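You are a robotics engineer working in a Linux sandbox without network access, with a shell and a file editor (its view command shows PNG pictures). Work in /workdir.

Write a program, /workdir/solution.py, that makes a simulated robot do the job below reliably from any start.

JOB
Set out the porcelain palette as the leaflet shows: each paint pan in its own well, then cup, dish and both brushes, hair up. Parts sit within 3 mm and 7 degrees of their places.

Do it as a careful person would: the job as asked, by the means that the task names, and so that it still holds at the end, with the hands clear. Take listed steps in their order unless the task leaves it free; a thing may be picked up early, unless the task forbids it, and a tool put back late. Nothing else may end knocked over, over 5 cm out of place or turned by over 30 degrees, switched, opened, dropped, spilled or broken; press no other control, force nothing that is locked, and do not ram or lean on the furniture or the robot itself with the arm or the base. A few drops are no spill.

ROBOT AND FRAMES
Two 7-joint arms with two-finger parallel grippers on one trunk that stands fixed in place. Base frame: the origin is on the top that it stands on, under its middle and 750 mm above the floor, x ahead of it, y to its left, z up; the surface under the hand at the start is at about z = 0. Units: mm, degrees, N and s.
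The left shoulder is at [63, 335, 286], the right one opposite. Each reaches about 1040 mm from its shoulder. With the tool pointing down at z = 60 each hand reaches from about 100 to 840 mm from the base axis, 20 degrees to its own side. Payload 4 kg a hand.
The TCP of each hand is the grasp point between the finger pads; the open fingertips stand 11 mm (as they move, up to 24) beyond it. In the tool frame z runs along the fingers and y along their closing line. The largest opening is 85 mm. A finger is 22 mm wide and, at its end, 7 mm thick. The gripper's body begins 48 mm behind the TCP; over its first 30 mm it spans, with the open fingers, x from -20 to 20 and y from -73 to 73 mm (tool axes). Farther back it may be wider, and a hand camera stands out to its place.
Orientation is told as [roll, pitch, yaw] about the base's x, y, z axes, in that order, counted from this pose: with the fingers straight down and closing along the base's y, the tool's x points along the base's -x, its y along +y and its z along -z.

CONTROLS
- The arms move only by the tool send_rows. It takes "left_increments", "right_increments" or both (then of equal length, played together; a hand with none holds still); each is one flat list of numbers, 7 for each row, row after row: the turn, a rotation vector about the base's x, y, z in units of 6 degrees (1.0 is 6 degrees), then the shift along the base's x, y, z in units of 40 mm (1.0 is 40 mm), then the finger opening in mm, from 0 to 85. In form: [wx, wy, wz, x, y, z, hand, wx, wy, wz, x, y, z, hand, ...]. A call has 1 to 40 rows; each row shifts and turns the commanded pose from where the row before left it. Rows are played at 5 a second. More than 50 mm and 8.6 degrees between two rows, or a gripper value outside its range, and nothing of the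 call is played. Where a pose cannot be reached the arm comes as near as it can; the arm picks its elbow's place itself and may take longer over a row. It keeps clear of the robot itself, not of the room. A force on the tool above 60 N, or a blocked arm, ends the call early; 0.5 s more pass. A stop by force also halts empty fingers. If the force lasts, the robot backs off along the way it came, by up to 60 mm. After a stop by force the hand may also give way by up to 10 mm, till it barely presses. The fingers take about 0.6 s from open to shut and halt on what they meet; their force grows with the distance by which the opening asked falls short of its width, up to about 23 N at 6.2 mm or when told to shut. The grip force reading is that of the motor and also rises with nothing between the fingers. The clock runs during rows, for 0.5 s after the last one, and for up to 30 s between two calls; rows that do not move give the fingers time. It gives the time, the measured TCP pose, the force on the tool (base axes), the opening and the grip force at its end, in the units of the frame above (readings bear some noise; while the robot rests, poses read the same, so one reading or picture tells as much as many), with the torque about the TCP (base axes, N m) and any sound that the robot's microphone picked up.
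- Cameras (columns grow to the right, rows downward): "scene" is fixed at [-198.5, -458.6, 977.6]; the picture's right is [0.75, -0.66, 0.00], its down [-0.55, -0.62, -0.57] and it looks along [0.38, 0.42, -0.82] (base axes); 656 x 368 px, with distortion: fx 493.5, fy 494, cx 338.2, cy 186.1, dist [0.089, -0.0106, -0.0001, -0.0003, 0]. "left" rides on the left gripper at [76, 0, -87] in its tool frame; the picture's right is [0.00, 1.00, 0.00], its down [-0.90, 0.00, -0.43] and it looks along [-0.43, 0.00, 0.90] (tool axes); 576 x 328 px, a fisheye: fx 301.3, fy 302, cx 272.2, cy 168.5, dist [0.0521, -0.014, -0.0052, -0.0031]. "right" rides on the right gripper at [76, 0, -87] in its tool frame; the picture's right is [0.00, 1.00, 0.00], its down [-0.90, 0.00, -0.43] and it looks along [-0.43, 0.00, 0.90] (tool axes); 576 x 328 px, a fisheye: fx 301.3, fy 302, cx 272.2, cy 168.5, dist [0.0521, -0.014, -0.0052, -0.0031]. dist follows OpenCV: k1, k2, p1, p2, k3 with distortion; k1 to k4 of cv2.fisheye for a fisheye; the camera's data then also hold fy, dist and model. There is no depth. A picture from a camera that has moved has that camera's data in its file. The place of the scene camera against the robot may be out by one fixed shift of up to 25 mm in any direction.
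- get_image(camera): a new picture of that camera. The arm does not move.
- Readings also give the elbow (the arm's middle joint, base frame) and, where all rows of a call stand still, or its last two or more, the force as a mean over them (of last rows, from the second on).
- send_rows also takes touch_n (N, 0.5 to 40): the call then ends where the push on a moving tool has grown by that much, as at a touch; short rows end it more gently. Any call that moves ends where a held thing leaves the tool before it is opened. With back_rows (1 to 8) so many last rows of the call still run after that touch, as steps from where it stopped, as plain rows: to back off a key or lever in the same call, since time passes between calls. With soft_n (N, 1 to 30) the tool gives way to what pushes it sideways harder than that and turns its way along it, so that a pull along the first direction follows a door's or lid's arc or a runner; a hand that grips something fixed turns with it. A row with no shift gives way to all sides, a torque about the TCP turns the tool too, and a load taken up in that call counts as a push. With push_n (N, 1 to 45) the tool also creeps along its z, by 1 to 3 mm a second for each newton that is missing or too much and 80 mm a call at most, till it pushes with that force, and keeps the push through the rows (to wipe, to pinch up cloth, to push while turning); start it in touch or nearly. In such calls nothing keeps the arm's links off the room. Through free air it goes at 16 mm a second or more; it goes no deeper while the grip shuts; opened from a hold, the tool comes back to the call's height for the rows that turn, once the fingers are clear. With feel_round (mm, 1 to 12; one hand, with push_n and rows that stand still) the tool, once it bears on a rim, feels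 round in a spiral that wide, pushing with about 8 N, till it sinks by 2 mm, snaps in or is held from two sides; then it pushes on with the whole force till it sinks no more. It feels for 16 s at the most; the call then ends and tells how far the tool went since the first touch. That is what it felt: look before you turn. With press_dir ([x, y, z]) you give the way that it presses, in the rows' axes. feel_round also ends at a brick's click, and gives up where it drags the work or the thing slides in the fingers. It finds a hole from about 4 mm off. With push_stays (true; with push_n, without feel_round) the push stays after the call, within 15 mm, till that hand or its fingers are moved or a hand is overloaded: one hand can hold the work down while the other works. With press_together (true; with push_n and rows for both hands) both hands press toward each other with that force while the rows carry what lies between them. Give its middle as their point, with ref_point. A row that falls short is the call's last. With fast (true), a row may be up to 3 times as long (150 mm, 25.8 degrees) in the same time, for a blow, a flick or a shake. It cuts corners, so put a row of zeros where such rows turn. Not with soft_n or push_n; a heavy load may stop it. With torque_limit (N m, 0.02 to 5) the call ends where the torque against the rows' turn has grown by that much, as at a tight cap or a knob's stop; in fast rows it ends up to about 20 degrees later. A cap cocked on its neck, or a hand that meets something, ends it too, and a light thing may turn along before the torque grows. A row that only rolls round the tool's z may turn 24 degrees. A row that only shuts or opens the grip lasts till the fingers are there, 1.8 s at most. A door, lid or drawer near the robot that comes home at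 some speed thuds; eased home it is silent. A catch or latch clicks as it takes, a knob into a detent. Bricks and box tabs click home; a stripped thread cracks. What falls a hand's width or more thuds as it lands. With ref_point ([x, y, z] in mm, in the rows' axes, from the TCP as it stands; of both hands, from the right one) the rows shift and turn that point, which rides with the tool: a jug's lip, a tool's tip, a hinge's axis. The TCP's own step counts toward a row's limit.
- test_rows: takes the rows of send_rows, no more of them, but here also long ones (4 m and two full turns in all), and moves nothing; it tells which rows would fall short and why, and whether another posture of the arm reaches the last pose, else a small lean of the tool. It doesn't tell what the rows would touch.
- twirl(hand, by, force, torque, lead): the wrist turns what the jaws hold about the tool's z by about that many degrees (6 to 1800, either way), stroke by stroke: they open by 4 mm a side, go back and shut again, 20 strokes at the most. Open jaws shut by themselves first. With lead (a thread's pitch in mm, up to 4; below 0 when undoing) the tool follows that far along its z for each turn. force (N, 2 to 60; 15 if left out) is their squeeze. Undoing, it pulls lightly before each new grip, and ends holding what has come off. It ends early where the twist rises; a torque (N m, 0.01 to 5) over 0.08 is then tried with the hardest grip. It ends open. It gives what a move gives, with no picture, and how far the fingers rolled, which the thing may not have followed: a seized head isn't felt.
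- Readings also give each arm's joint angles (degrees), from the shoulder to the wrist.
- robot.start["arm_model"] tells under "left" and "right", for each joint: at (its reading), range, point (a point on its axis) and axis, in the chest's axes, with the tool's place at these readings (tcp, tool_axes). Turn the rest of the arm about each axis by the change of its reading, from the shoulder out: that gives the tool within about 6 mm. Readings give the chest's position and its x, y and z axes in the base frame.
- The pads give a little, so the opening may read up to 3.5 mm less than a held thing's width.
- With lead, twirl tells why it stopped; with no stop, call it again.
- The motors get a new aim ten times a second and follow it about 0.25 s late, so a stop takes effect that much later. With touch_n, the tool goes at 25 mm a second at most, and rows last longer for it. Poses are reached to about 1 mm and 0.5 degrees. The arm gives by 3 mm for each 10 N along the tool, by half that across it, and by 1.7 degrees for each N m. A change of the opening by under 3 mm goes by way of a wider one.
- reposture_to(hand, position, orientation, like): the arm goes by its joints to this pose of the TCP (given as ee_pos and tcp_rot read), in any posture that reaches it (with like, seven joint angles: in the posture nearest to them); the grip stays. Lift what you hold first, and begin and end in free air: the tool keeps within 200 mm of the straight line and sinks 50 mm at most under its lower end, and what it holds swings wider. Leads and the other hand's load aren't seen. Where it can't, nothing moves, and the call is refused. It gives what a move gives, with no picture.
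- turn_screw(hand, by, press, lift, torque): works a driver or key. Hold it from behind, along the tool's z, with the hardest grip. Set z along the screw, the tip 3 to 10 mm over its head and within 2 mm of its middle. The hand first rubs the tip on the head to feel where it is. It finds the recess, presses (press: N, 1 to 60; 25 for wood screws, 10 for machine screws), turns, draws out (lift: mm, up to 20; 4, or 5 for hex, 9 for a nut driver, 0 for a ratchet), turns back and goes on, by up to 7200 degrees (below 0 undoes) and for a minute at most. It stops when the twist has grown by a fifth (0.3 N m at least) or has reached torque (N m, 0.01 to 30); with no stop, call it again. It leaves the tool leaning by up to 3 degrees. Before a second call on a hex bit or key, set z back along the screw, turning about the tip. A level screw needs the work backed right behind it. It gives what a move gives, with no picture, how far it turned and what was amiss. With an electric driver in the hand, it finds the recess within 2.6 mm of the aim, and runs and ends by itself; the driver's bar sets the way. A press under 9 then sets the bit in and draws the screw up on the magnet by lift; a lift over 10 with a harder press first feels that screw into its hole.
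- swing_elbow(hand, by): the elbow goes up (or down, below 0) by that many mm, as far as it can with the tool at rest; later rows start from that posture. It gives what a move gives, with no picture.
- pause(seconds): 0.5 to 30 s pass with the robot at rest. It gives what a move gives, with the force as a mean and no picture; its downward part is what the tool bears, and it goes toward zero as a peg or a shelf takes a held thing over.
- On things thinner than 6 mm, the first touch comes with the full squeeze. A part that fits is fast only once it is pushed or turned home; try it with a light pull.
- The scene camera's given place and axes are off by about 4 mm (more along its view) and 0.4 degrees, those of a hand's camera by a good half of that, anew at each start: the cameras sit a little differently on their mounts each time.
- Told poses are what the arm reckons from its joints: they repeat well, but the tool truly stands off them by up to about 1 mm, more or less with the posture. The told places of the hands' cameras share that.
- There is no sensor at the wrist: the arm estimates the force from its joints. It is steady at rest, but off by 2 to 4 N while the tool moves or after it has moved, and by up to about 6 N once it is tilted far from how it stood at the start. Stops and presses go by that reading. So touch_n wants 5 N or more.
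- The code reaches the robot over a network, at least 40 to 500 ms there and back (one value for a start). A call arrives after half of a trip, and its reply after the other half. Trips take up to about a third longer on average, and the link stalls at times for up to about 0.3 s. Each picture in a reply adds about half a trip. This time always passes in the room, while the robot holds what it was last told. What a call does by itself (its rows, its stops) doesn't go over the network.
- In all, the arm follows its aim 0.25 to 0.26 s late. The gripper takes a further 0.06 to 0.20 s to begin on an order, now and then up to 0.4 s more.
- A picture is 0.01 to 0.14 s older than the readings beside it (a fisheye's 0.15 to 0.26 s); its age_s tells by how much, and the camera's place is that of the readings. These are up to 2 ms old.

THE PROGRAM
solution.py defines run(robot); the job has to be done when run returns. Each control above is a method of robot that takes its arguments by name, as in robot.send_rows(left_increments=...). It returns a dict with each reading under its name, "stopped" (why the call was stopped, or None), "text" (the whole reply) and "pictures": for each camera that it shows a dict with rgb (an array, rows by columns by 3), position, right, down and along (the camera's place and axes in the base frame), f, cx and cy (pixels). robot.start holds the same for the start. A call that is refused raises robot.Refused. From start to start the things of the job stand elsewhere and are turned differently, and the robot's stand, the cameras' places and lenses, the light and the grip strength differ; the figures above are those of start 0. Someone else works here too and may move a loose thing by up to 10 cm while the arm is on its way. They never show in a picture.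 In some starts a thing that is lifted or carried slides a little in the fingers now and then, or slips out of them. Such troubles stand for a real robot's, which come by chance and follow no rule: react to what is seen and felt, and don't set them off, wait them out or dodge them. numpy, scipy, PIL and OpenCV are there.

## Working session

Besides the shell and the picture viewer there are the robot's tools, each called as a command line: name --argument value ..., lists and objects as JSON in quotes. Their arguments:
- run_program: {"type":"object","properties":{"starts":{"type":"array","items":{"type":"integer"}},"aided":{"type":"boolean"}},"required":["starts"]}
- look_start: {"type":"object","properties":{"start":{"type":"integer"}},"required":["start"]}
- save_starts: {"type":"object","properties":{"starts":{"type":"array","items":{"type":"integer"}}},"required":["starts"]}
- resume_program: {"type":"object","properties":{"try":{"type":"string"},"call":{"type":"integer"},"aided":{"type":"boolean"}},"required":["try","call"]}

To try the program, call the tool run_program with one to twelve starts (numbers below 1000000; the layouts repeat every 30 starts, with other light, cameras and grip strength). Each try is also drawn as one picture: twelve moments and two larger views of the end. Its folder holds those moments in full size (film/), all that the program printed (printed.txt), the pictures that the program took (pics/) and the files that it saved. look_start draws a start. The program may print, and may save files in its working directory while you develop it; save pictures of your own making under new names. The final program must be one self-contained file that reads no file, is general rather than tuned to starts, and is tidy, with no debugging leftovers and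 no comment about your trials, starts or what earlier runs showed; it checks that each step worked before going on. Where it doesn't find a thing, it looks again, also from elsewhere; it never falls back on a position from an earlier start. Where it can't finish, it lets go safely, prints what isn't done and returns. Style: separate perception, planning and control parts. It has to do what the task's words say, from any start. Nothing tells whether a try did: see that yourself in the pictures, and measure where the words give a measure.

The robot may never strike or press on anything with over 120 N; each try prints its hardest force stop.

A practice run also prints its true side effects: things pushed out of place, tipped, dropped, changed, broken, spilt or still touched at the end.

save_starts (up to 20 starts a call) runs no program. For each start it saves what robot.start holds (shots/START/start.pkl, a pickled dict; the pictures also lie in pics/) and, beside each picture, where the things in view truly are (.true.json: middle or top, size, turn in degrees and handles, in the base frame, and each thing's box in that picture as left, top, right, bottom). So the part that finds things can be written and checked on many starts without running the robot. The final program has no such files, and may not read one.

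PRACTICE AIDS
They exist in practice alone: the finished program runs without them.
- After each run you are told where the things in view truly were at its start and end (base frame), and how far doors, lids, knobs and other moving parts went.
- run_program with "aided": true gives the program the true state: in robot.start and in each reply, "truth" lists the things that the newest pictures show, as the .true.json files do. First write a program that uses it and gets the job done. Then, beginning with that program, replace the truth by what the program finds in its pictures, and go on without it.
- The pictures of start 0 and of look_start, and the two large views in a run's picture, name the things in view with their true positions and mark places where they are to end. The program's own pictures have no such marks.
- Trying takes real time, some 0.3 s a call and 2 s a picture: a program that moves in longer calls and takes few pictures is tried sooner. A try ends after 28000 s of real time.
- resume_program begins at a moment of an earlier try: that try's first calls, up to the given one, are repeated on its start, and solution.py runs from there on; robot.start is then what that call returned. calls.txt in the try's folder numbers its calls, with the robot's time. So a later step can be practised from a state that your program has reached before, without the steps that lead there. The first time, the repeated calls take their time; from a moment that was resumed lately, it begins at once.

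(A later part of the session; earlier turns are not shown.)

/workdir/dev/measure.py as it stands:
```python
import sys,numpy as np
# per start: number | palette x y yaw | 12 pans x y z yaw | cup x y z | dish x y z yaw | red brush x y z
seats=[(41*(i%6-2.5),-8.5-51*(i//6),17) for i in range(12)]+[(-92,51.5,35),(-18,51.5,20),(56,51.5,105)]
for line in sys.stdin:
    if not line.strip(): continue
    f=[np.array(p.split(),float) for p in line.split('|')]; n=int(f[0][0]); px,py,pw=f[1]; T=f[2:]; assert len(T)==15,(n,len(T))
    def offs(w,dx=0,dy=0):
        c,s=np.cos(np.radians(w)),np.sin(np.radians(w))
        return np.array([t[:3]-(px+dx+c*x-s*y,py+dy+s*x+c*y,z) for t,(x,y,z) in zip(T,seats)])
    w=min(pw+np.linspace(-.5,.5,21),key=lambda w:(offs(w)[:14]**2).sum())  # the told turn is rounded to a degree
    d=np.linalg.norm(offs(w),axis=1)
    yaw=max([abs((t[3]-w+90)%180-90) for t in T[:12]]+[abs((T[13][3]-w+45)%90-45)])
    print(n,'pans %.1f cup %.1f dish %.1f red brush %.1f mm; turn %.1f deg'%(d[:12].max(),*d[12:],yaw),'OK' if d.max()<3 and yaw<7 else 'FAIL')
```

run_program --starts '[252,253,254,255,256,257,258,259,260,261,262,263]'

```text
start 252: the program ran to its end; ended at 737 s after 468 calls; force stops 0; side effects: none; picture: runs/042_start252/film.png
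truly, at the start (base frame, mm): porcelain palette middle [215.0, 34.0, 23.0], turned -178.0 degrees; yellow paint pan middle [447.0, 103.0, 8.0], turned 25.0 degrees; orange paint pan middle [180.0, 227.0, 8.0], turned -165.0 degrees; red paint pan middle [260.0, -127.0, 8.0], turned -49.0 degrees; pink paint pan middle [463.0, 515.0, 8.0], turned 76.0 degrees; purple paint pan middle [469.0, 230.0, 8.0], turned 173.0 degrees; blue paint pan middle [394.0, 199.0, 8.0], turned 36.0 degrees; teal paint pan middle [296.0, 393.0, 8.0], turned -18.0 degrees; green paint pan middle [316.0, -338.0, 8.0], turned -126.0 degrees; ochre paint pan middle [169.0, -117.0, 8.0], turned 148.0 degrees; brown paint pan middle [418.0, -111.0, 8.0], turned -142.0 degrees; grey paint pan middle [395.0, 140.0, 8.0], turned 17.0 degrees; black paint pan middle [390.0, 436.0, 8.0], turned 74.0 degrees; water cup middle [577.0, 328.0, 25.0], turned 129.0 degrees; mixing dish middle [389.0, 290.0, 10.0], turned 113.0 degrees; red mop brush middle [370.0, -246.0, 20.0], turned -109.0 degrees
truly, at the end (base frame, mm): porcelain palette middle [215.0, 34.0, 23.0], turned -178.0 degrees; yellow paint pan middle [317.0, 46.0, 17.0], turned 3.0 degrees; orange paint pan middle [276.0, 45.0, 17.0], turned -178.0 degrees; red paint pan middle [235.0, 43.0, 17.0], turned 2.0 degrees; pink paint pan middle [194.0, 41.0, 17.0], turned 2.0 degrees; purple paint pan middle [153.0, 39.0, 17.0], turned -178.0 degrees; blue paint pan middle [113.0, 38.0, 17.0], turned 3.0 degrees; teal paint pan middle [315.0, 97.0, 17.0], turned 2.0 degrees; green paint pan middle [274.0, 96.0, 17.0], turned 3.0 degrees; ochre paint pan middle [234.0, 94.0, 17.0], turned -177.0 degrees; brown paint pan middle [193.0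, 92.0, 17.0], turned -178.0 degrees; grey paint pan middle [151.0, 91.0, 17.0], turned 2.0 degrees; black paint pan middle [110.0, 89.0, 17.0], turned 2.0 degrees; water cup middle [310.0, -14.0, 35.0], turned 117.0 degrees; mixing dish middle [235.0, -17.0, 20.0], turned 92.0 degrees; red mop brush middle [161.0, -20.0, 105.0], turned -135.0 degrees
The palette is set out.

start 253: the program ran to its end; ended at 973 s after 555 calls; force stops 0; side effects: none; picture: runs/042_start253/film.png
truly, at the start (base frame, mm): porcelain palette middle [189.0, -160.0, 23.0], turned 177.0 degrees; yellow paint pan middle [390.0, -356.0, 8.0], turned -54.0 degrees; orange paint pan middle [330.0, -20.0, 8.0], turned -67.0 degrees; red paint pan middle [232.0, -492.0, 8.0], turned -121.0 degrees; pink paint pan middle [463.0, -138.0, 8.0], turned -3.0 degrees; purple paint pan middle [116.0, 40.0, 8.0], turned 69.0 degrees; blue paint pan middle [478.0, -206.0, 8.0], turned 108.0 degrees; teal paint pan middle [421.0, 108.0, 8.0], turned 130.0 degrees; green paint pan middle [198.0, -394.0, 8.0], turned 81.0 degrees; ochre paint pan middle [297.0, -399.0, 8.0], turned -101.0 degrees; brown paint pan middle [373.0, -272.0, 8.0], turned -82.0 degrees; grey paint pan middle [471.0, -61.0, 8.0], turned -95.0 degrees; black paint pan middle [371.0, 223.0, 8.0], turned -7.0 degrees; water cup middle [344.0, 70.0, 25.0], turned 159.0 degrees; mixing dish middle [164.0, 173.0, 10.0], turned 79.0 degrees; red mop brush middle [445.0, -497.0, 20.0], turned -80.0 degrees
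truly, at the end (base frame, mm): porcelain palette middle [189.0, -160.0, 23.0], turned 177.0 degrees; yellow paint pan middle [292.0, -157.0, 17.0], turned -3.0 degrees; orange paint pan middle [251.0, -155.0, 17.0], turned -2.0 degrees; red paint pan middle [210.0, -153.0, 17.0], turned -3.0 degrees; pink paint pan middle [169.0, -151.0, 17.0], turned -3.0 degrees; purple paint pan middle [128.0, -148.0, 17.0], turned -3.0 degrees; blue paint pan middle [87.0, -146.0, 17.0], turned 177.0 degrees; teal paint pan middle [295.0, -107.0, 17.0], turned 177.0 degrees; green paint pan middle [253.0, -104.0, 17.0], turned 177.0 degrees; ochre paint pan middle [212.0, -102.0, 17.0], turned -3.0 degrees; brown paint pan middle [172.0, -100.0, 17.0], turned -3.0 degrees; grey paint pan middle [130.0, -98.0, 17.0], turned 177.0 degrees; black paint pan middle [90.0, -95.0, 17.0], turned -3.0 degrees; water cup middle [279.0, -217.0, 35.0], turned 151.0 degrees; mixing dish middle [205.0, -212.0, 20.0], turned 88.0 degrees; red mop brush middle [131.0, -208.0, 105.0], turned 120.0 degrees
pink pan: the fingers closed to 0.0 mm
purple pan: it slipped from the fingers
The palette is set out.

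start 254: the program ran to its end; ended at 816 s after 488 calls; force stops 0; side effects: none; picture: runs/042_start254/film.png
truly, at the start (base frame, mm): porcelain palette middle [387.0, 34.0, 23.0], turned -114.0 degrees; yellow paint pan middle [413.0, -448.0, 8.0], turned 49.0 degrees; orange paint pan middle [283.0, 263.0, 8.0], turned 41.0 degrees; red paint pan middle [201.0, -32.0, 8.0], turned -21.0 degrees; pink paint pan middle [147.0, 282.0, 8.0], turned 162.0 degrees; purple paint pan middle [265.0, 364.0, 8.0], turned 53.0 degrees; blue paint pan middle [471.0, -227.0, 8.0], turned -32.0 degrees; teal paint pan middle [134.0, 156.0, 8.0], turned -152.0 degrees; green paint pan middle [218.0, -179.0, 8.0], turned 157.0 degrees; ochre paint pan middle [194.0, 71.0, 8.0], turned 123.0 degrees; brown paint pan middle [372.0, -343.0, 8.0], turned 126.0 degrees; grey paint pan middle [400.0, 406.0, 8.0], turned 15.0 degrees; black paint pan middle [188.0, 220.0, 8.0], turned -57.0 degrees; water cup middle [392.0, 254.0, 25.0], turned 119.0 degrees; mixing dish middle [510.0, 309.0, 10.0], turned 67.0 degrees; red mop brush middle [250.0, -350.0, 20.0], turned -69.0 degrees
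truly, at the end (base frame, mm): porcelain palette middle [387.0, 34.0, 23.0], turned -114.0 degrees; yellow paint pan middle [421.0, 132.0, 17.0], turned 66.0 degrees; orange paint pan middle [405.0, 94.0, 17.0], turned 66.0 degrees; red paint pan middle [388.0, 57.0, 17.0], turned 66.0 degrees; pink paint pan middle [372.0, 19.0, 17.0], turned -114.0 degrees; purple paint pan middle [355.0, -18.0, 17.0], turned 66.0 degrees; blue paint pan middle [338.0, -56.0, 17.0], turned -114.0 degrees; teal paint pan middle [374.0, 153.0, 17.0], turned -113.0 degrees; green paint pan middle [358.0, 115.0, 17.0], turned -113.0 degrees; ochre paint pan middle [341.0, 77.0, 17.0], turned 66.0 degrees; brown paint pan middle [324.0, 40.0, 17.0], turned 66.0 degrees; grey paint pan middle [308.0, 2.0, 17.0], turned 67.0 degrees; black paint pan middle [292.0, -35.0, 17.0], turned -114.0 degrees; water cup middle [472.0, 99.0, 35.0], turned 126.0 degrees; mixing dish middle [442.0, 30.0, 20.0], turned 66.0 degrees; red mop brush middle [412.0, -37.0, 105.0], turned -150.0 degrees
red pan: the fingers closed to 0.0 mm
The palette is set out.

start 255: the program ran to its end; ended at 735 s after 471 calls; force stops 0; side effects: none; picture: runs/042_start255/film.png
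truly, at the start (base frame, mm): porcelain palette middle [320.0, 110.0, 23.0], turned -90.0 degrees; yellow paint pan middle [314.0, -66.0, 8.0], turned 152.0 degrees; orange paint pan middle [137.0, 431.0, 8.0], turned -17.0 degrees; red paint pan middle [173.0, -20.0, 8.0], turned -35.0 degrees; pink paint pan middle [399.0, 282.0, 8.0], turned -172.0 degrees; purple paint pan middle [140.0, 521.0, 8.0], turned 151.0 degrees; blue paint pan middle [390.0, -55.0, 8.0], turned -171.0 degrees; teal paint pan middle [179.0, 261.0, 8.0], turned 56.0 degrees; green paint pan middle [196.0, -195.0, 8.0], turned 174.0 degrees; ochre paint pan middle [122.0, 21.0, 8.0], turned 152.0 degrees; brown paint pan middle [187.0, 160.0, 8.0], turned -169.0 degrees; grey paint pan middle [284.0, 468.0, 8.0], turned -142.0 degrees; black paint pan middle [450.0, 219.0, 8.0], turned -105.0 degrees; water cup middle [229.0, 368.0, 25.0], turned -74.0 degrees; mixing dish middle [361.0, 360.0, 10.0], turned -115.0 degrees; red mop brush middle [369.0, -307.0, 20.0], turned -101.0 degrees
truly, at the end (base frame, mm): porcelain palette middle [320.0, 110.0, 23.0], turned -90.0 degrees; yellow paint pan middle [311.0, 212.0, 17.0], turned 90.0 degrees; orange paint pan middle [311.0, 172.0, 17.0], turned 90.0 degrees; red paint pan middle [311.0, 131.0, 17.0], turned -90.0 degrees; pink paint pan middle [311.0, 89.0, 17.0], turned -90.0 degrees; purple paint pan middle [311.0, 49.0, 17.0], turned 90.0 degrees; blue paint pan middle [311.0, 7.0, 17.0], turned -90.0 degrees; teal paint pan middle [260.0, 213.0, 17.0], turned 90.0 degrees; green paint pan middle [260.0, 172.0, 17.0], turned -90.0 degrees; ochre paint pan middle [260.0, 130.0, 17.0], turned 90.0 degrees; brown paint pan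 middle [260.0, 90.0, 17.0], turned 90.0 degrees; grey paint pan middle [260.0, 48.0, 17.0], turned -90.0 degrees; black paint pan middle [260.0, 7.0, 17.0], turned -90.0 degrees; water cup middle [371.0, 202.0, 35.0], turned -74.0 degrees; mixing dish middle [371.0, 129.0, 20.0], turned -180.0 degrees; red mop brush middle [371.0, 54.0, 105.0], turned -119.0 degrees
black pan: the fingers closed to 0.0 mm
The palette is set out.

start 256: the program ran to its end; ended at 684 s after 413 calls; force stops 0; side effects: none; picture: runs/042_start256/film.png
truly, at the start (base frame, mm): porcelain palette middle [378.0, 60.0, 23.0], turned -87.0 degrees; yellow paint pan middle [167.0, 26.0, 8.0], turned 92.0 degrees; orange paint pan middle [347.0, 394.0, 8.0], turned -3.0 degrees; red paint pan middle [227.0, -275.0, 8.0], turned -73.0 degrees; pink paint pan middle [119.0, 202.0, 8.0], turned 10.0 degrees; purple paint pan middle [445.0, 497.0, 8.0], turned -66.0 degrees; blue paint pan middle [241.0, 70.0, 8.0], turned 112.0 degrees; teal paint pan middle [246.0, 136.0, 8.0], turned -102.0 degrees; green paint pan middle [316.0, -177.0, 8.0], turned -110.0 degrees; ochre paint pan middle [450.0, -183.0, 8.0], turned -83.0 degrees; brown paint pan middle [172.0, -23.0, 8.0], turned -68.0 degrees; grey paint pan middle [432.0, 268.0, 8.0], turned -4.0 degrees; black paint pan middle [569.0, 343.0, 8.0], turned 8.0 degrees; water cup middle [304.0, 310.0, 25.0], turned 172.0 degrees; mixing dish middle [211.0, 454.0, 10.0], turned -15.0 degrees; red mop brush middle [466.0, -332.0, 20.0], turned -105.0 degrees
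truly, at the end (base frame, mm): porcelain palette middle [378.0, 58.0, 23.0], turned -87.0 degrees; yellow paint pan middle [365.0, 160.0, 17.0], turned 92.0 degrees; orange paint pan middle [367.0, 119.0, 17.0], turned -88.0 degrees; red paint pan middle [369.0, 78.0, 17.0], turned -87.0 degrees; pink paint pan middle [370.0, 37.0, 17.0], turned 93.0 degrees; purple paint pan middle [372.0, -4.0, 17.0], turned -87.0 degrees; blue paint pan middle [374.0, -45.0, 17.0], turned 92.0 degrees; teal paint pan middle [314.0, 158.0, 17.0], turned -87.0 degrees; green paint pan middle [316.0, 117.0, 17.0], turned -87.0 degrees; ochre paint pan middle [318.0, 76.0, 17.0], turned -87.0 degrees; brown paint pan middle [320.0, 35.0, 17.0], turned -87.0 degrees; grey paint pan middle [321.0, -7.0, 17.0], turned -87.0 degrees; black paint pan middle [323.0, -48.0, 17.0], turned -87.0 degrees; water cup middle [425.0, 151.0, 35.0], turned 175.0 degrees; mixing dish middle [429.0, 78.0, 20.0], turned 2.0 degrees; red mop brush middle [432.0, 5.0, 105.0], turned -134.0 degrees
The palette is set out.

start 257: the program ran to its end; ended at 736 s after 403 calls; force stops 0; side effects: none; picture: runs/042_start257/film.png
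truly, at the start (base frame, mm): porcelain palette middle [369.0, 10.0, 23.0], turned -90.0 degrees; yellow paint pan middle [225.0, -188.0, 8.0], turned 139.0 degrees; orange paint pan middle [224.0, 42.0, 8.0], turned 95.0 degrees; red paint pan middle [503.0, -147.0, 8.0], turned -47.0 degrees; pink paint pan middle [208.0, 288.0, 8.0], turned -172.0 degrees; purple paint pan middle [445.0, 182.0, 8.0], turned 109.0 degrees; blue paint pan middle [227.0, -456.0, 8.0], turned 119.0 degrees; teal paint pan middle [451.0, 276.0, 8.0], turned 41.0 degrees; green paint pan middle [411.0, -157.0, 8.0], turned -125.0 degrees; ochre paint pan middle [341.0, -257.0, 8.0], turned -8.0 degrees; brown paint pan middle [233.0, -126.0, 8.0], turned -50.0 degrees; grey paint pan middle [203.0, 165.0, 8.0], turned -123.0 degrees; black paint pan middle [316.0, 306.0, 8.0], turned -41.0 degrees; water cup middle [114.0, 216.0, 25.0], turned -87.0 degrees; mixing dish middle [499.0, 126.0, 10.0], turned -179.0 degrees; red mop brush middle [300.0, -373.0, 20.0], turned -87.0 degrees
truly, at the end (base frame, mm): porcelain palette middle [370.0, 10.0, 23.0], turned -90.0 degrees; yellow paint pan middle [361.0, 112.0, 17.0], turned -90.0 degrees; orange paint pan middle [361.0, 72.0, 17.0], turned 90.0 degrees; red paint pan middle [361.0, 31.0, 17.0], turned -91.0 degrees; pink paint pan middle [361.0, -10.0, 17.0], turned 90.0 degrees; purple paint pan middle [361.0, -51.0, 17.0], turned 90.0 degrees; blue paint pan middle [361.0, -92.0, 17.0], turned 90.0 degrees; teal paint pan middle [310.0, 113.0, 17.0], turned 90.0 degrees; green paint pan middle [310.0, 71.0, 17.0], turned -90.0 degrees; ochre paint pan middle [310.0, 31.0, 17.0], turned 90.0 degrees; brown paint pan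 middle [310.0, -10.0, 17.0], turned -90.0 degrees; grey paint pan middle [310.0, -51.0, 17.0], turned -90.0 degrees; black paint pan middle [310.0, -92.0, 17.0], turned -90.0 degrees; water cup middle [420.0, 102.0, 35.0], turned -87.0 degrees; mixing dish middle [421.0, 29.0, 20.0], turned -90.0 degrees; red mop brush middle [421.0, -45.0, 105.0], turned -150.0 degrees
The palette is set out.

start 258: the program ran to its end; ended at 704 s after 464 calls; force stops 0; side effects: none; picture: runs/042_start258/film.png
truly, at the start (base frame, mm): porcelain palette middle [383.0, 131.0, 23.0], turned -92.0 degrees; yellow paint pan middle [414.0, -127.0, 8.0], turned 142.0 degrees; orange paint pan middle [107.0, 260.0, 8.0], turned -21.0 degrees; red paint pan middle [169.0, -123.0, 8.0], turned 31.0 degrees; pink paint pan middle [403.0, 349.0, 8.0], turned -124.0 degrees; purple paint pan middle [495.0, 420.0, 8.0], turned 168.0 degrees; blue paint pan middle [242.0, 169.0, 8.0], turned 17.0 degrees; teal paint pan middle [473.0, 322.0, 8.0], turned -51.0 degrees; green paint pan middle [199.0, -189.0, 8.0], turned -116.0 degrees; ochre paint pan middle [345.0, -78.0, 8.0], turned 162.0 degrees; brown paint pan middle [245.0, -5.0, 8.0], turned -70.0 degrees; grey paint pan middle [163.0, 44.0, 8.0], turned 4.0 degrees; black paint pan middle [215.0, 244.0, 8.0], turned 137.0 degrees; water cup middle [222.0, 430.0, 25.0], turned -11.0 degrees; mixing dish middle [313.0, 410.0, 10.0], turned -31.0 degrees; red mop brush middle [370.0, -288.0, 20.0], turned -69.0 degrees
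truly, at the end (base frame, mm): porcelain palette middle [383.0, 131.0, 23.0], turned -92.0 degrees; yellow paint pan middle [378.0, 233.0, 17.0], turned 88.0 degrees; orange paint pan middle [376.0, 192.0, 17.0], turned -92.0 degrees; red paint pan middle [375.0, 151.0, 17.0], turned 88.0 degrees; pink paint pan middle [374.0, 110.0, 17.0], turned -92.0 degrees; purple paint pan middle [372.0, 70.0, 17.0], turned 88.0 degrees; blue paint pan middle [370.0, 29.0, 17.0], turned 88.0 degrees; teal paint pan middle [327.0, 235.0, 17.0], turned -92.0 degrees; green paint pan middle [326.0, 195.0, 17.0], turned -92.0 degrees; ochre paint pan middle [324.0, 154.0, 17.0], turned 88.0 degrees; brown paint pan middle [322.0, 113.0, 17.0], turned -92.0 degrees; grey paint pan middle [320.0, 72.0, 17.0], turned -93.0 degrees; black paint pan middle [319.0, 31.0, 17.0], turned 88.0 degrees; water cup middle [438.0, 221.0, 35.0], turned -21.0 degrees; mixing dish middle [435.0, 146.0, 20.0], turned -2.0 degrees; red mop brush middle [432.0, 72.0, 105.0], turned -135.0 degrees
cup: it slipped from the fingers
The palette is set out.

start 259: the program ran to its end; ended at 753 s after 445 calls; force stops 0; side effects: none; picture: runs/042_start259/film.png
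truly, at the start (base frame, mm): porcelain palette middle [354.0, -69.0, 23.0], turned -94.0 degrees; yellow paint pan middle [425.0, -242.0, 8.0], turned 135.0 degrees; orange paint pan middle [469.0, 323.0, 8.0], turned -2.0 degrees; red paint pan middle [338.0, -268.0, 8.0], turned 16.0 degrees; pink paint pan middle [280.0, 177.0, 8.0], turned 154.0 degrees; purple paint pan middle [374.0, 164.0, 8.0], turned 129.0 degrees; blue paint pan middle [267.0, -273.0, 8.0], turned 112.0 degrees; teal paint pan middle [158.0, 11.0, 8.0], turned -28.0 degrees; green paint pan middle [350.0, -493.0, 8.0], turned -74.0 degrees; ochre paint pan middle [220.0, -75.0, 8.0], turned 132.0 degrees; brown paint pan middle [482.0, -230.0, 8.0], turned 90.0 degrees; grey paint pan middle [485.0, -98.0, 8.0], turned 97.0 degrees; black paint pan middle [232.0, 259.0, 8.0], turned 154.0 degrees; water cup middle [384.0, 379.0, 25.0], turned 120.0 degrees; mixing dish middle [110.0, 214.0, 10.0], turned -8.0 degrees; red mop brush middle [327.0, -418.0, 20.0], turned -77.0 degrees
truly, at the end (base frame, mm): porcelain palette middle [354.0, -69.0, 23.0], turned -94.0 degrees; yellow paint pan middle [353.0, 33.0, 17.0], turned 87.0 degrees; orange paint pan middle [350.0, -7.0, 17.0], turned 86.0 degrees; red paint pan middle [347.0, -48.0, 17.0], turned 86.0 degrees; pink paint pan middle [344.0, -89.0, 17.0], turned 87.0 degrees; purple paint pan middle [342.0, -130.0, 17.0], turned 87.0 degrees; blue paint pan middle [339.0, -171.0, 17.0], turned 87.0 degrees; teal paint pan middle [301.0, 37.0, 17.0], turned -94.0 degrees; green paint pan middle [299.0, -4.0, 17.0], turned -94.0 degrees; ochre paint pan middle [296.0, -45.0, 17.0], turned 87.0 degrees; brown paint pan middle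 [294.0, -86.0, 17.0], turned 87.0 degrees; grey paint pan middle [291.0, -127.0, 17.0], turned 87.0 degrees; black paint pan middle [289.0, -168.0, 17.0], turned 86.0 degrees; water cup middle [412.0, 19.0, 35.0], turned 116.0 degrees; mixing dish middle [407.0, -54.0, 20.0], turned -94.0 degrees; red mop brush middle [402.0, -129.0, 105.0], turned -165.0 degrees
The palette is set out.

start 260: the program ran to its end; ended at 934 s after 548 calls; force stops 0; side effects: none; picture: runs/042_start260/film.png
truly, at the start (base frame, mm): porcelain palette middle [368.0, 8.0, 23.0], turned -97.0 degrees; yellow paint pan middle [228.0, -86.0, 8.0], turned -81.0 degrees; orange paint pan middle [529.0, 348.0, 8.0], turned -29.0 degrees; red paint pan middle [209.0, -190.0, 8.0], turned 77.0 degrees; pink paint pan middle [193.0, 33.0, 8.0], turned 57.0 degrees; purple paint pan middle [119.0, 245.0, 8.0], turned 148.0 degrees; blue paint pan middle [456.0, -172.0, 8.0], turned 33.0 degrees; teal paint pan middle [249.0, 240.0, 8.0], turned 113.0 degrees; green paint pan middle [97.0, -72.0, 8.0], turned -159.0 degrees; ochre paint pan middle [464.0, -285.0, 8.0], turned 11.0 degrees; brown paint pan middle [197.0, 84.0, 8.0], turned -78.0 degrees; grey paint pan middle [423.0, 338.0, 8.0], turned -13.0 degrees; black paint pan middle [372.0, 341.0, 8.0], turned 97.0 degrees; water cup middle [151.0, 456.0, 25.0], turned -9.0 degrees; mixing dish middle [346.0, 271.0, 10.0], turned 54.0 degrees; red mop brush middle [313.0, -299.0, 20.0], turned -102.0 degrees
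truly, at the end (base frame, mm): porcelain palette middle [353.0, -34.0, 23.0], turned -97.0 degrees; yellow paint pan middle [357.0, 68.0, 17.0], turned -98.0 degrees; orange paint pan middle [352.0, 28.0, 17.0], turned -97.0 degrees; red paint pan middle [346.0, -12.0, 17.0], turned 83.0 degrees; pink paint pan middle [341.0, -53.0, 17.0], turned 84.0 degrees; purple paint pan middle [336.0, -94.0, 17.0], turned -97.0 degrees; blue paint pan middle [331.0, -135.0, 17.0], turned 83.0 degrees; teal paint pan middle [306.0, 75.0, 17.0], turned 83.0 degrees; green paint pan middle [301.0, 35.0, 17.0], turned -97.0 degrees; ochre paint pan middle [296.0, -6.0, 17.0], turned 83.0 degrees; brown paint pan middle [291.0, -47.0, 17.0], turned -97.0 degrees; grey paint pan middle [286.0, -87.0, 17.0], turned -97.0 degrees; black paint pan middle [281.0, -128.0, 17.0], turned 83.0 degrees; water cup middle [416.0, 51.0, 35.0], turned -22.0 degrees; mixing dish middle [406.0, -23.0, 20.0], turned 83.0 degrees; red mop brush middle [396.0, -97.0, 105.0], turned -150.0 degrees
cup: it slipped from the fingers
The palette is set out.

start 261: the program ran to its end; ended at 689 s after 431 calls; force stops 0; side effects: none; picture: runs/042_start261/film.png
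truly, at the start (base frame, mm): porcelain palette middle [412.0, -67.0, 23.0], turned -90.0 degrees; yellow paint pan middle [527.0, -267.0, 8.0], turned -101.0 degrees; orange paint pan middle [411.0, 220.0, 8.0], turned 84.0 degrees; red paint pan middle [263.0, 7.0, 8.0], turned 79.0 degrees; pink paint pan middle [387.0, 111.0, 8.0], turned -5.0 degrees; purple paint pan middle [469.0, 228.0, 8.0], turned 51.0 degrees; blue paint pan middle [373.0, -247.0, 8.0], turned 127.0 degrees; teal paint pan middle [159.0, 178.0, 8.0], turned 59.0 degrees; green paint pan middle [489.0, -397.0, 8.0], turned 91.0 degrees; ochre paint pan middle [123.0, -107.0, 8.0], turned 123.0 degrees; brown paint pan middle [148.0, -335.0, 8.0], turned 36.0 degrees; grey paint pan middle [280.0, -123.0, 8.0], turned 124.0 degrees; black paint pan middle [391.0, 317.0, 8.0], turned 3.0 degrees; water cup middle [222.0, 298.0, 25.0], turned -97.0 degrees; mixing dish middle [542.0, 246.0, 10.0], turned -71.0 degrees; red mop brush middle [341.0, -407.0, 20.0], turned -100.0 degrees
truly, at the end (base frame, mm): porcelain palette middle [412.0, -67.0, 23.0], turned -90.0 degrees; yellow paint pan middle [403.0, 35.0, 17.0], turned -89.0 degrees; orange paint pan middle [403.0, -6.0, 17.0], turned 90.0 degrees; red paint pan middle [403.0, -47.0, 17.0], turned 90.0 degrees; pink paint pan middle [404.0, -88.0, 17.0], turned -90.0 degrees; purple paint pan middle [404.0, -129.0, 17.0], turned 90.0 degrees; blue paint pan middle [404.0, -170.0, 17.0], turned 90.0 degrees; teal paint pan middle [352.0, 35.0, 17.0], turned 90.0 degrees; green paint pan middle [353.0, -6.0, 17.0], turned 91.0 degrees; ochre paint pan middle [352.0, -47.0, 17.0], turned 90.0 degrees; brown paint pan middle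 [353.0, -88.0, 17.0], turned -90.0 degrees; grey paint pan middle [353.0, -129.0, 17.0], turned 91.0 degrees; black paint pan middle [353.0, -170.0, 17.0], turned 90.0 degrees; water cup middle [463.0, 26.0, 35.0], turned -97.0 degrees; mixing dish middle [464.0, -48.0, 20.0], turned 90.0 degrees; red mop brush middle [464.0, -123.0, 105.0], turned -165.0 degrees
The palette is set out.

start 262: the program ran to its end; ended at 644 s after 415 calls; force stops 0; side effects: none; picture: runs/042_start262/film.png
truly, at the start (base frame, mm): porcelain palette middle [374.0, -15.0, 23.0], turned -96.0 degrees; yellow paint pan middle [462.0, -185.0, 8.0], turned 80.0 degrees; orange paint pan middle [506.0, 21.0, 8.0], turned -20.0 degrees; red paint pan middle [163.0, -18.0, 8.0], turned -164.0 degrees; pink paint pan middle [489.0, 160.0, 8.0], turned 79.0 degrees; purple paint pan middle [383.0, 262.0, 8.0], turned 155.0 degrees; blue paint pan middle [386.0, -217.0, 8.0], turned -63.0 degrees; teal paint pan middle [226.0, 39.0, 8.0], turned -175.0 degrees; green paint pan middle [207.0, -94.0, 8.0], turned -65.0 degrees; ochre paint pan middle [243.0, -255.0, 8.0], turned -131.0 degrees; brown paint pan middle [303.0, -222.0, 8.0], turned -116.0 degrees; grey paint pan middle [375.0, 193.0, 8.0], turned 176.0 degrees; black paint pan middle [527.0, 266.0, 8.0], turned 20.0 degrees; water cup middle [207.0, 128.0, 25.0], turned -158.0 degrees; mixing dish middle [117.0, 189.0, 10.0], turned 126.0 degrees; red mop brush middle [299.0, -411.0, 20.0], turned -56.0 degrees
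truly, at the end (base frame, mm): porcelain palette middle [374.0, -15.0, 23.0], turned -96.0 degrees; yellow paint pan middle [377.0, 88.0, 17.0], turned 84.0 degrees; orange paint pan middle [372.0, 46.0, 17.0], turned -96.0 degrees; red paint pan middle [367.0, 6.0, 17.0], turned -97.0 degrees; pink paint pan middle [363.0, -35.0, 17.0], turned 84.0 degrees; purple paint pan middle [358.0, -76.0, 17.0], turned 84.0 degrees; blue paint pan middle [354.0, -117.0, 17.0], turned -97.0 degrees; teal paint pan middle [325.0, 93.0, 17.0], turned -97.0 degrees; green paint pan middle [322.0, 52.0, 17.0], turned -96.0 degrees; ochre paint pan middle [317.0, 11.0, 17.0], turned -96.0 degrees; brown paint pan middle [312.0, -30.0, 17.0], turned -97.0 degrees; grey paint pan middle [308.0, -70.0, 17.0], turned -96.0 degrees; black paint pan middle [304.0, -111.0, 17.0], turned 83.0 degrees; water cup middle [435.0, 71.0, 35.0], turned -165.0 degrees; mixing dish middle [427.0, -3.0, 20.0], turned 174.0 degrees; red mop brush middle [419.0, -77.0, 105.0], turned -150.0 degrees
The palette is set out.

start 263: the program ran to its end; ended at 888 s after 503 calls; force stops 0; side effects: none; picture: runs/042_start263/film.png
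truly, at the start (base frame, mm): porcelain palette middle [412.0, 79.0, 23.0], turned -93.0 degrees; yellow paint pan middle [284.0, -104.0, 8.0], turned 95.0 degrees; orange paint pan middle [384.0, 263.0, 8.0], turned -84.0 degrees; red paint pan middle [278.0, -13.0, 8.0], turned -131.0 degrees; pink paint pan middle [209.0, 244.0, 8.0], turned 51.0 degrees; purple paint pan middle [523.0, 318.0, 8.0], turned 57.0 degrees; blue paint pan middle [232.0, 145.0, 8.0], turned -21.0 degrees; teal paint pan middle [444.0, 317.0, 8.0], turned 62.0 degrees; green paint pan middle [294.0, -404.0, 8.0], turned -156.0 degrees; ochre paint pan middle [381.0, -158.0, 8.0], turned -172.0 degrees; brown paint pan middle [176.0, -54.0, 8.0], turned 90.0 degrees; grey paint pan middle [110.0, 399.0, 8.0], turned -33.0 degrees; black paint pan middle [318.0, 415.0, 8.0], turned -3.0 degrees; water cup middle [457.0, 437.0, 25.0], turned -36.0 degrees; mixing dish middle [300.0, 329.0, 10.0], turned -4.0 degrees; red mop brush middle [370.0, -284.0, 20.0], turned -58.0 degrees
truly, at the end (base frame, mm): porcelain palette middle [412.0, 79.0, 23.0], turned -93.0 degrees; yellow paint pan middle [408.0, 182.0, 17.0], turned 87.0 degrees; orange paint pan middle [407.0, 141.0, 17.0], turned -93.0 degrees; red paint pan middle [405.0, 100.0, 17.0], turned -93.0 degrees; pink paint pan middle [403.0, 59.0, 17.0], turned 88.0 degrees; purple paint pan middle [401.0, 18.0, 17.0], turned 87.0 degrees; blue paint pan middle [399.0, -23.0, 17.0], turned -93.0 degrees; teal paint pan middle [358.0, 184.0, 17.0], turned 87.0 degrees; green paint pan middle [356.0, 143.0, 17.0], turned -93.0 degrees; ochre paint pan middle [353.0, 102.0, 17.0], turned -93.0 degrees; brown paint pan middle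 [352.0, 61.0, 17.0], turned 87.0 degrees; grey paint pan middle [350.0, 20.0, 17.0], turned 88.0 degrees; black paint pan middle [348.0, -21.0, 17.0], turned -92.0 degrees; water cup middle [468.0, 168.0, 35.0], turned -38.0 degrees; mixing dish middle [465.0, 95.0, 20.0], turned -2.0 degrees; red mop brush middle [461.0, 20.0, 105.0], turned -136.0 degrees
The palette is set out.
```

```bash
cd /workdir/dev && cmp ../solution.py frozen_v4.py && cat > m042.txt <<'EOF'
252|215 34 -178|317 46 17 3|276 45 17 -178|235 43 17 2|194 41 17 2|153 39 17 -178|113 38 17 3|315 97 17 2|274 96 17 3|234 94 17 -177|193 92 17 -178|151 91 17 2|110 89 17 2|310 -14 35|235 -17 20 92|161 -20 105
253|189 -160 177|292 -157 17 -3|251 -155 17 -2|210 -153 17 -3|169 -151 17 -3|128 -148 17 -3|87 -146 17 177|295 -107 17 177|253 -104 17 177|212 -102 17 -3|172 -100 17 -3|130 -98 17 177|90 -95 17 -3|279 -217 35|205 -212 20 88|131 -208 105
254|387 34 -114|421 132 17 66|405 94 17 66|388 57 17 66|372 19 17 -114|355 -18 17 66|338 -56 17 -114|374 153 17 -113|358 115 17 -113|341 77 17 66|324 40 17 66|308 2 17 67|292 -35 17 -114|472 99 35|442 30 20 66|412 -37 105
255|320 110 -90|311 212 17 90|311 172 17 90|311 131 17 -90|311 89 17 -90|311 49 17 90|311 7 17 -90|260 213 17 90|260 172 17 -90|260 130 17 90|260 90 17 90|260 48 17 -90|260 7 17 -90|371 202 35|371 129 20 -180|371 54 105
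256|378 58 -87|365 160 17 92|367 119 17 -88|369 78 17 -87|370 37 17 93|372 -4 17 -87|374 -45 17 92|314 158 17 -87|316 117 17 -87|318 76 17 -87|320 35 17 -87|321 -7 17 -87|323 -48 17 -87|425 151 35|429 78 20 2|432 5 105
257|370 10 -90|361 112 17 -90|361 72 17 90|361 31 17 -91|361 -10 17 90|361 -51 17 90|361 -92 17 90|310 113 17 90|310 71 17 -90|310 31 17 90|310 -10 17 -90|310 -51 17 -90|310 -92 17 -90|420 102 35|421 29 20 -90|421 -45 105
258|383 131 -92|378 233 17 88|376 192 17 -92|375 151 17 88|374 110 17 -92|372 70 17 88|370 29 17 88|327 235 17 -92|326 195 17 -92|324 154 17 88|322 113 17 -92|320 72 17 -93|319 31 17 88|438 221 35|435 146 20 -2|432 72 105
259|354 -69 -94|353 33 17 87|350 -7 17 86|347 -48 17 86|344 -89 17 87|342 -130 17 87|339 -171 17 87|301 37 17 -94|299 -4 17 -94|296 -45 17 87|294 -86 17 87|291 -127 17 87|289 -168 17 86|412 19 35|407 -54 20 -94|402 -129 105
260|353 -34 -97|357 68 17 -98|352 28 17 -97|346 -12 17 83|341 -53 17 84|336 -94 17 -97|331 -135 17 83|306 75 17 83|301 35 17 -97|296 -6 17 83|291 -47 17 -97|286 -87 17 -97|281 -128 17 83|416 51 35|406 -23 20 83|396 -97 105
261|412 -67 -90|403 35 17 -89|403 -6 17 90|403 -47 17 90|404 -88 17 -90|404 -129 17 90|404 -170 17 90|352 35 17 90|353 -6 17 91|352 -47 17 90|353 -88 17 -90|353 -129 17 91|353 -170 17 90|463 26 35|464 -48 20 90|464 -123 105
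262|374 -15 -96|377 88 17 84|372 46 17 -96|367 6 17 -97|363 -35 17 84|358 -76 17 84|354 -117 17 -97|325 93 17 -97|322 52 17 -96|317 11 17 -96|312 -30 17 -97|308 -70 17 -96|304 -111 17 83|435 71 35|427 -3 20 174|419 -77 105
263|412 79 -93|408 182 17 87|407 141 17 -93|405 100 17 -93|403 59 17 88|401 18 17 87|399 -23 17 -93|358 184 17 87|356 143 17 -93|353 102 17 -93|352 61 17 87|350 20 17 88|348 -21 17 -92|468 168 35|465 95 20 -2|461 20 105
EOF
python3 measure.py < m042.txt; mapfile -t A < <(awk -F'|' '{print $1" "$2}' m042.txt); timeout 500 python3 brushes.py 042 "${A[@]}"; python3 -c "
import cv2; im=cv2.imread('/workdir/view/a.png'); cv2.imwrite('/workdir/view/a.png',cv2.resize(im,None,fx=.85,fy=.85,interpolation=cv2.INTER_AREA))"
```

```text
252 pans 1.1 cup 1.0 dish 0.3 red brush 0.3 mm; turn 0.7 deg OK
253 pans 1.1 cup 1.1 dish 0.9 red brush 0.8 mm; turn 1.1 deg OK
254 pans 1.2 cup 1.9 dish 0.7 red brush 1.2 mm; turn 0.9 deg OK
255 pans 0.8 cup 0.4 dish 1.1 red brush 0.6 mm; turn 0.1 deg OK
256 pans 1.0 cup 1.2 dish 0.4 red brush 0.7 mm; turn 0.5 deg OK
257 pans 0.8 cup 1.4 dish 1.1 red brush 1.1 mm; turn 1.0 deg OK
258 pans 1.2 cup 0.1 dish 1.0 red brush 1.1 mm; turn 0.8 deg OK
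259 pans 1.3 cup 0.9 dish 0.6 red brush 0.9 mm; turn 0.6 deg OK
260 pans 1.3 cup 0.4 dish 0.5 red brush 1.4 mm; turn 1.2 deg OK
261 pans 0.9 cup 0.7 dish 0.9 red brush 0.4 mm; turn 0.6 deg OK
262 pans 1.3 cup 0.0 dish 0.4 red brush 0.9 mm; turn 0.9 deg OK
263 pans 0.7 cup 0.6 dish 0.8 red brush 0.7 mm; turn 0.7 deg OK
252 | red brush: 5 views, middle off 0.9 mm (last 0.6), z +0.1, lean 0.6 | black brush: 2 views, middle off 0.6 mm (last 0.7), z +0.1, lean 0.3
253 | red brush: 3 views, middle off 0.6 mm (last 0.7), z -0.2, lean 0.4 | black brush: 2 views, middle off 0.7 mm (last 0.7), z -0.2, lean 0.4
254 | red brush: 5 views, middle off 0.7 mm (last 0.4), z +0.2, lean 0.4 | black brush: 4 views, middle off 1.1 mm (last 4.0), z -0.8, lean 0.7
255 | red brush: 2 views, middle off 0.7 mm (last 0.5), z -0.4, lean 0.4 | black brush: 2 views, middle off 0.6 mm (last 0.4), z -0.6, lean 0.4
256 | red brush: 4 views, middle off 0.6 mm (last 0.6), z +0.8, lean 0.3 | black brush: 3 views, middle off 0.7 mm (last 0.6), z +0.3, lean 0.4
257 | red brush: 4 views, middle off 1.7 mm (last 0.7), z +1.0, lean 0.8 | black brush: 3 views, middle off 1.3 mm (last 0.2), z +0.4, lean 0.7
258 | red brush: 3 views, middle off 0.9 mm (last 0.9), z -0.6, lean 0.7 | black brush: 2 views, middle off 0.7 mm (last 0.8), z +0.1, lean 0.4
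259 | red brush: 5 views, middle off 1.2 mm (last 1.7), z +0.3, lean 0.4 | black brush: 4 views, middle off 0.8 mm (last 0.3), z +1.8, lean 0.2
260 | red brush: 8 views, middle off 0.8 mm (last 0.8), z +2.4, lean 0.4 | black brush: 8 views, middle off 2.7 mm (last 1.3), z +5.4, lean 1.6
261 | red brush: 6 views, middle off 0.9 mm (last 0.9), z -0.2, lean 0.7 | black brush: 2 views, middle off 1.4 mm (last 1.4), z +0.8, lean 0.8
262 | red brush: 5 views, middle off 2.8 mm (last 0.4), z +1.2, lean 1.1 | black brush: 4 views, middle off 1.9 mm (last 0.1), z +0.9, lean 1.1
263 | red brush: 4 views, middle off 0.9 mm (last 0.7), z -0.8, lean 0.6 | black brush: 2 views, middle off 0.4 mm (last 0.4), z +0.1, lean 0.2
```

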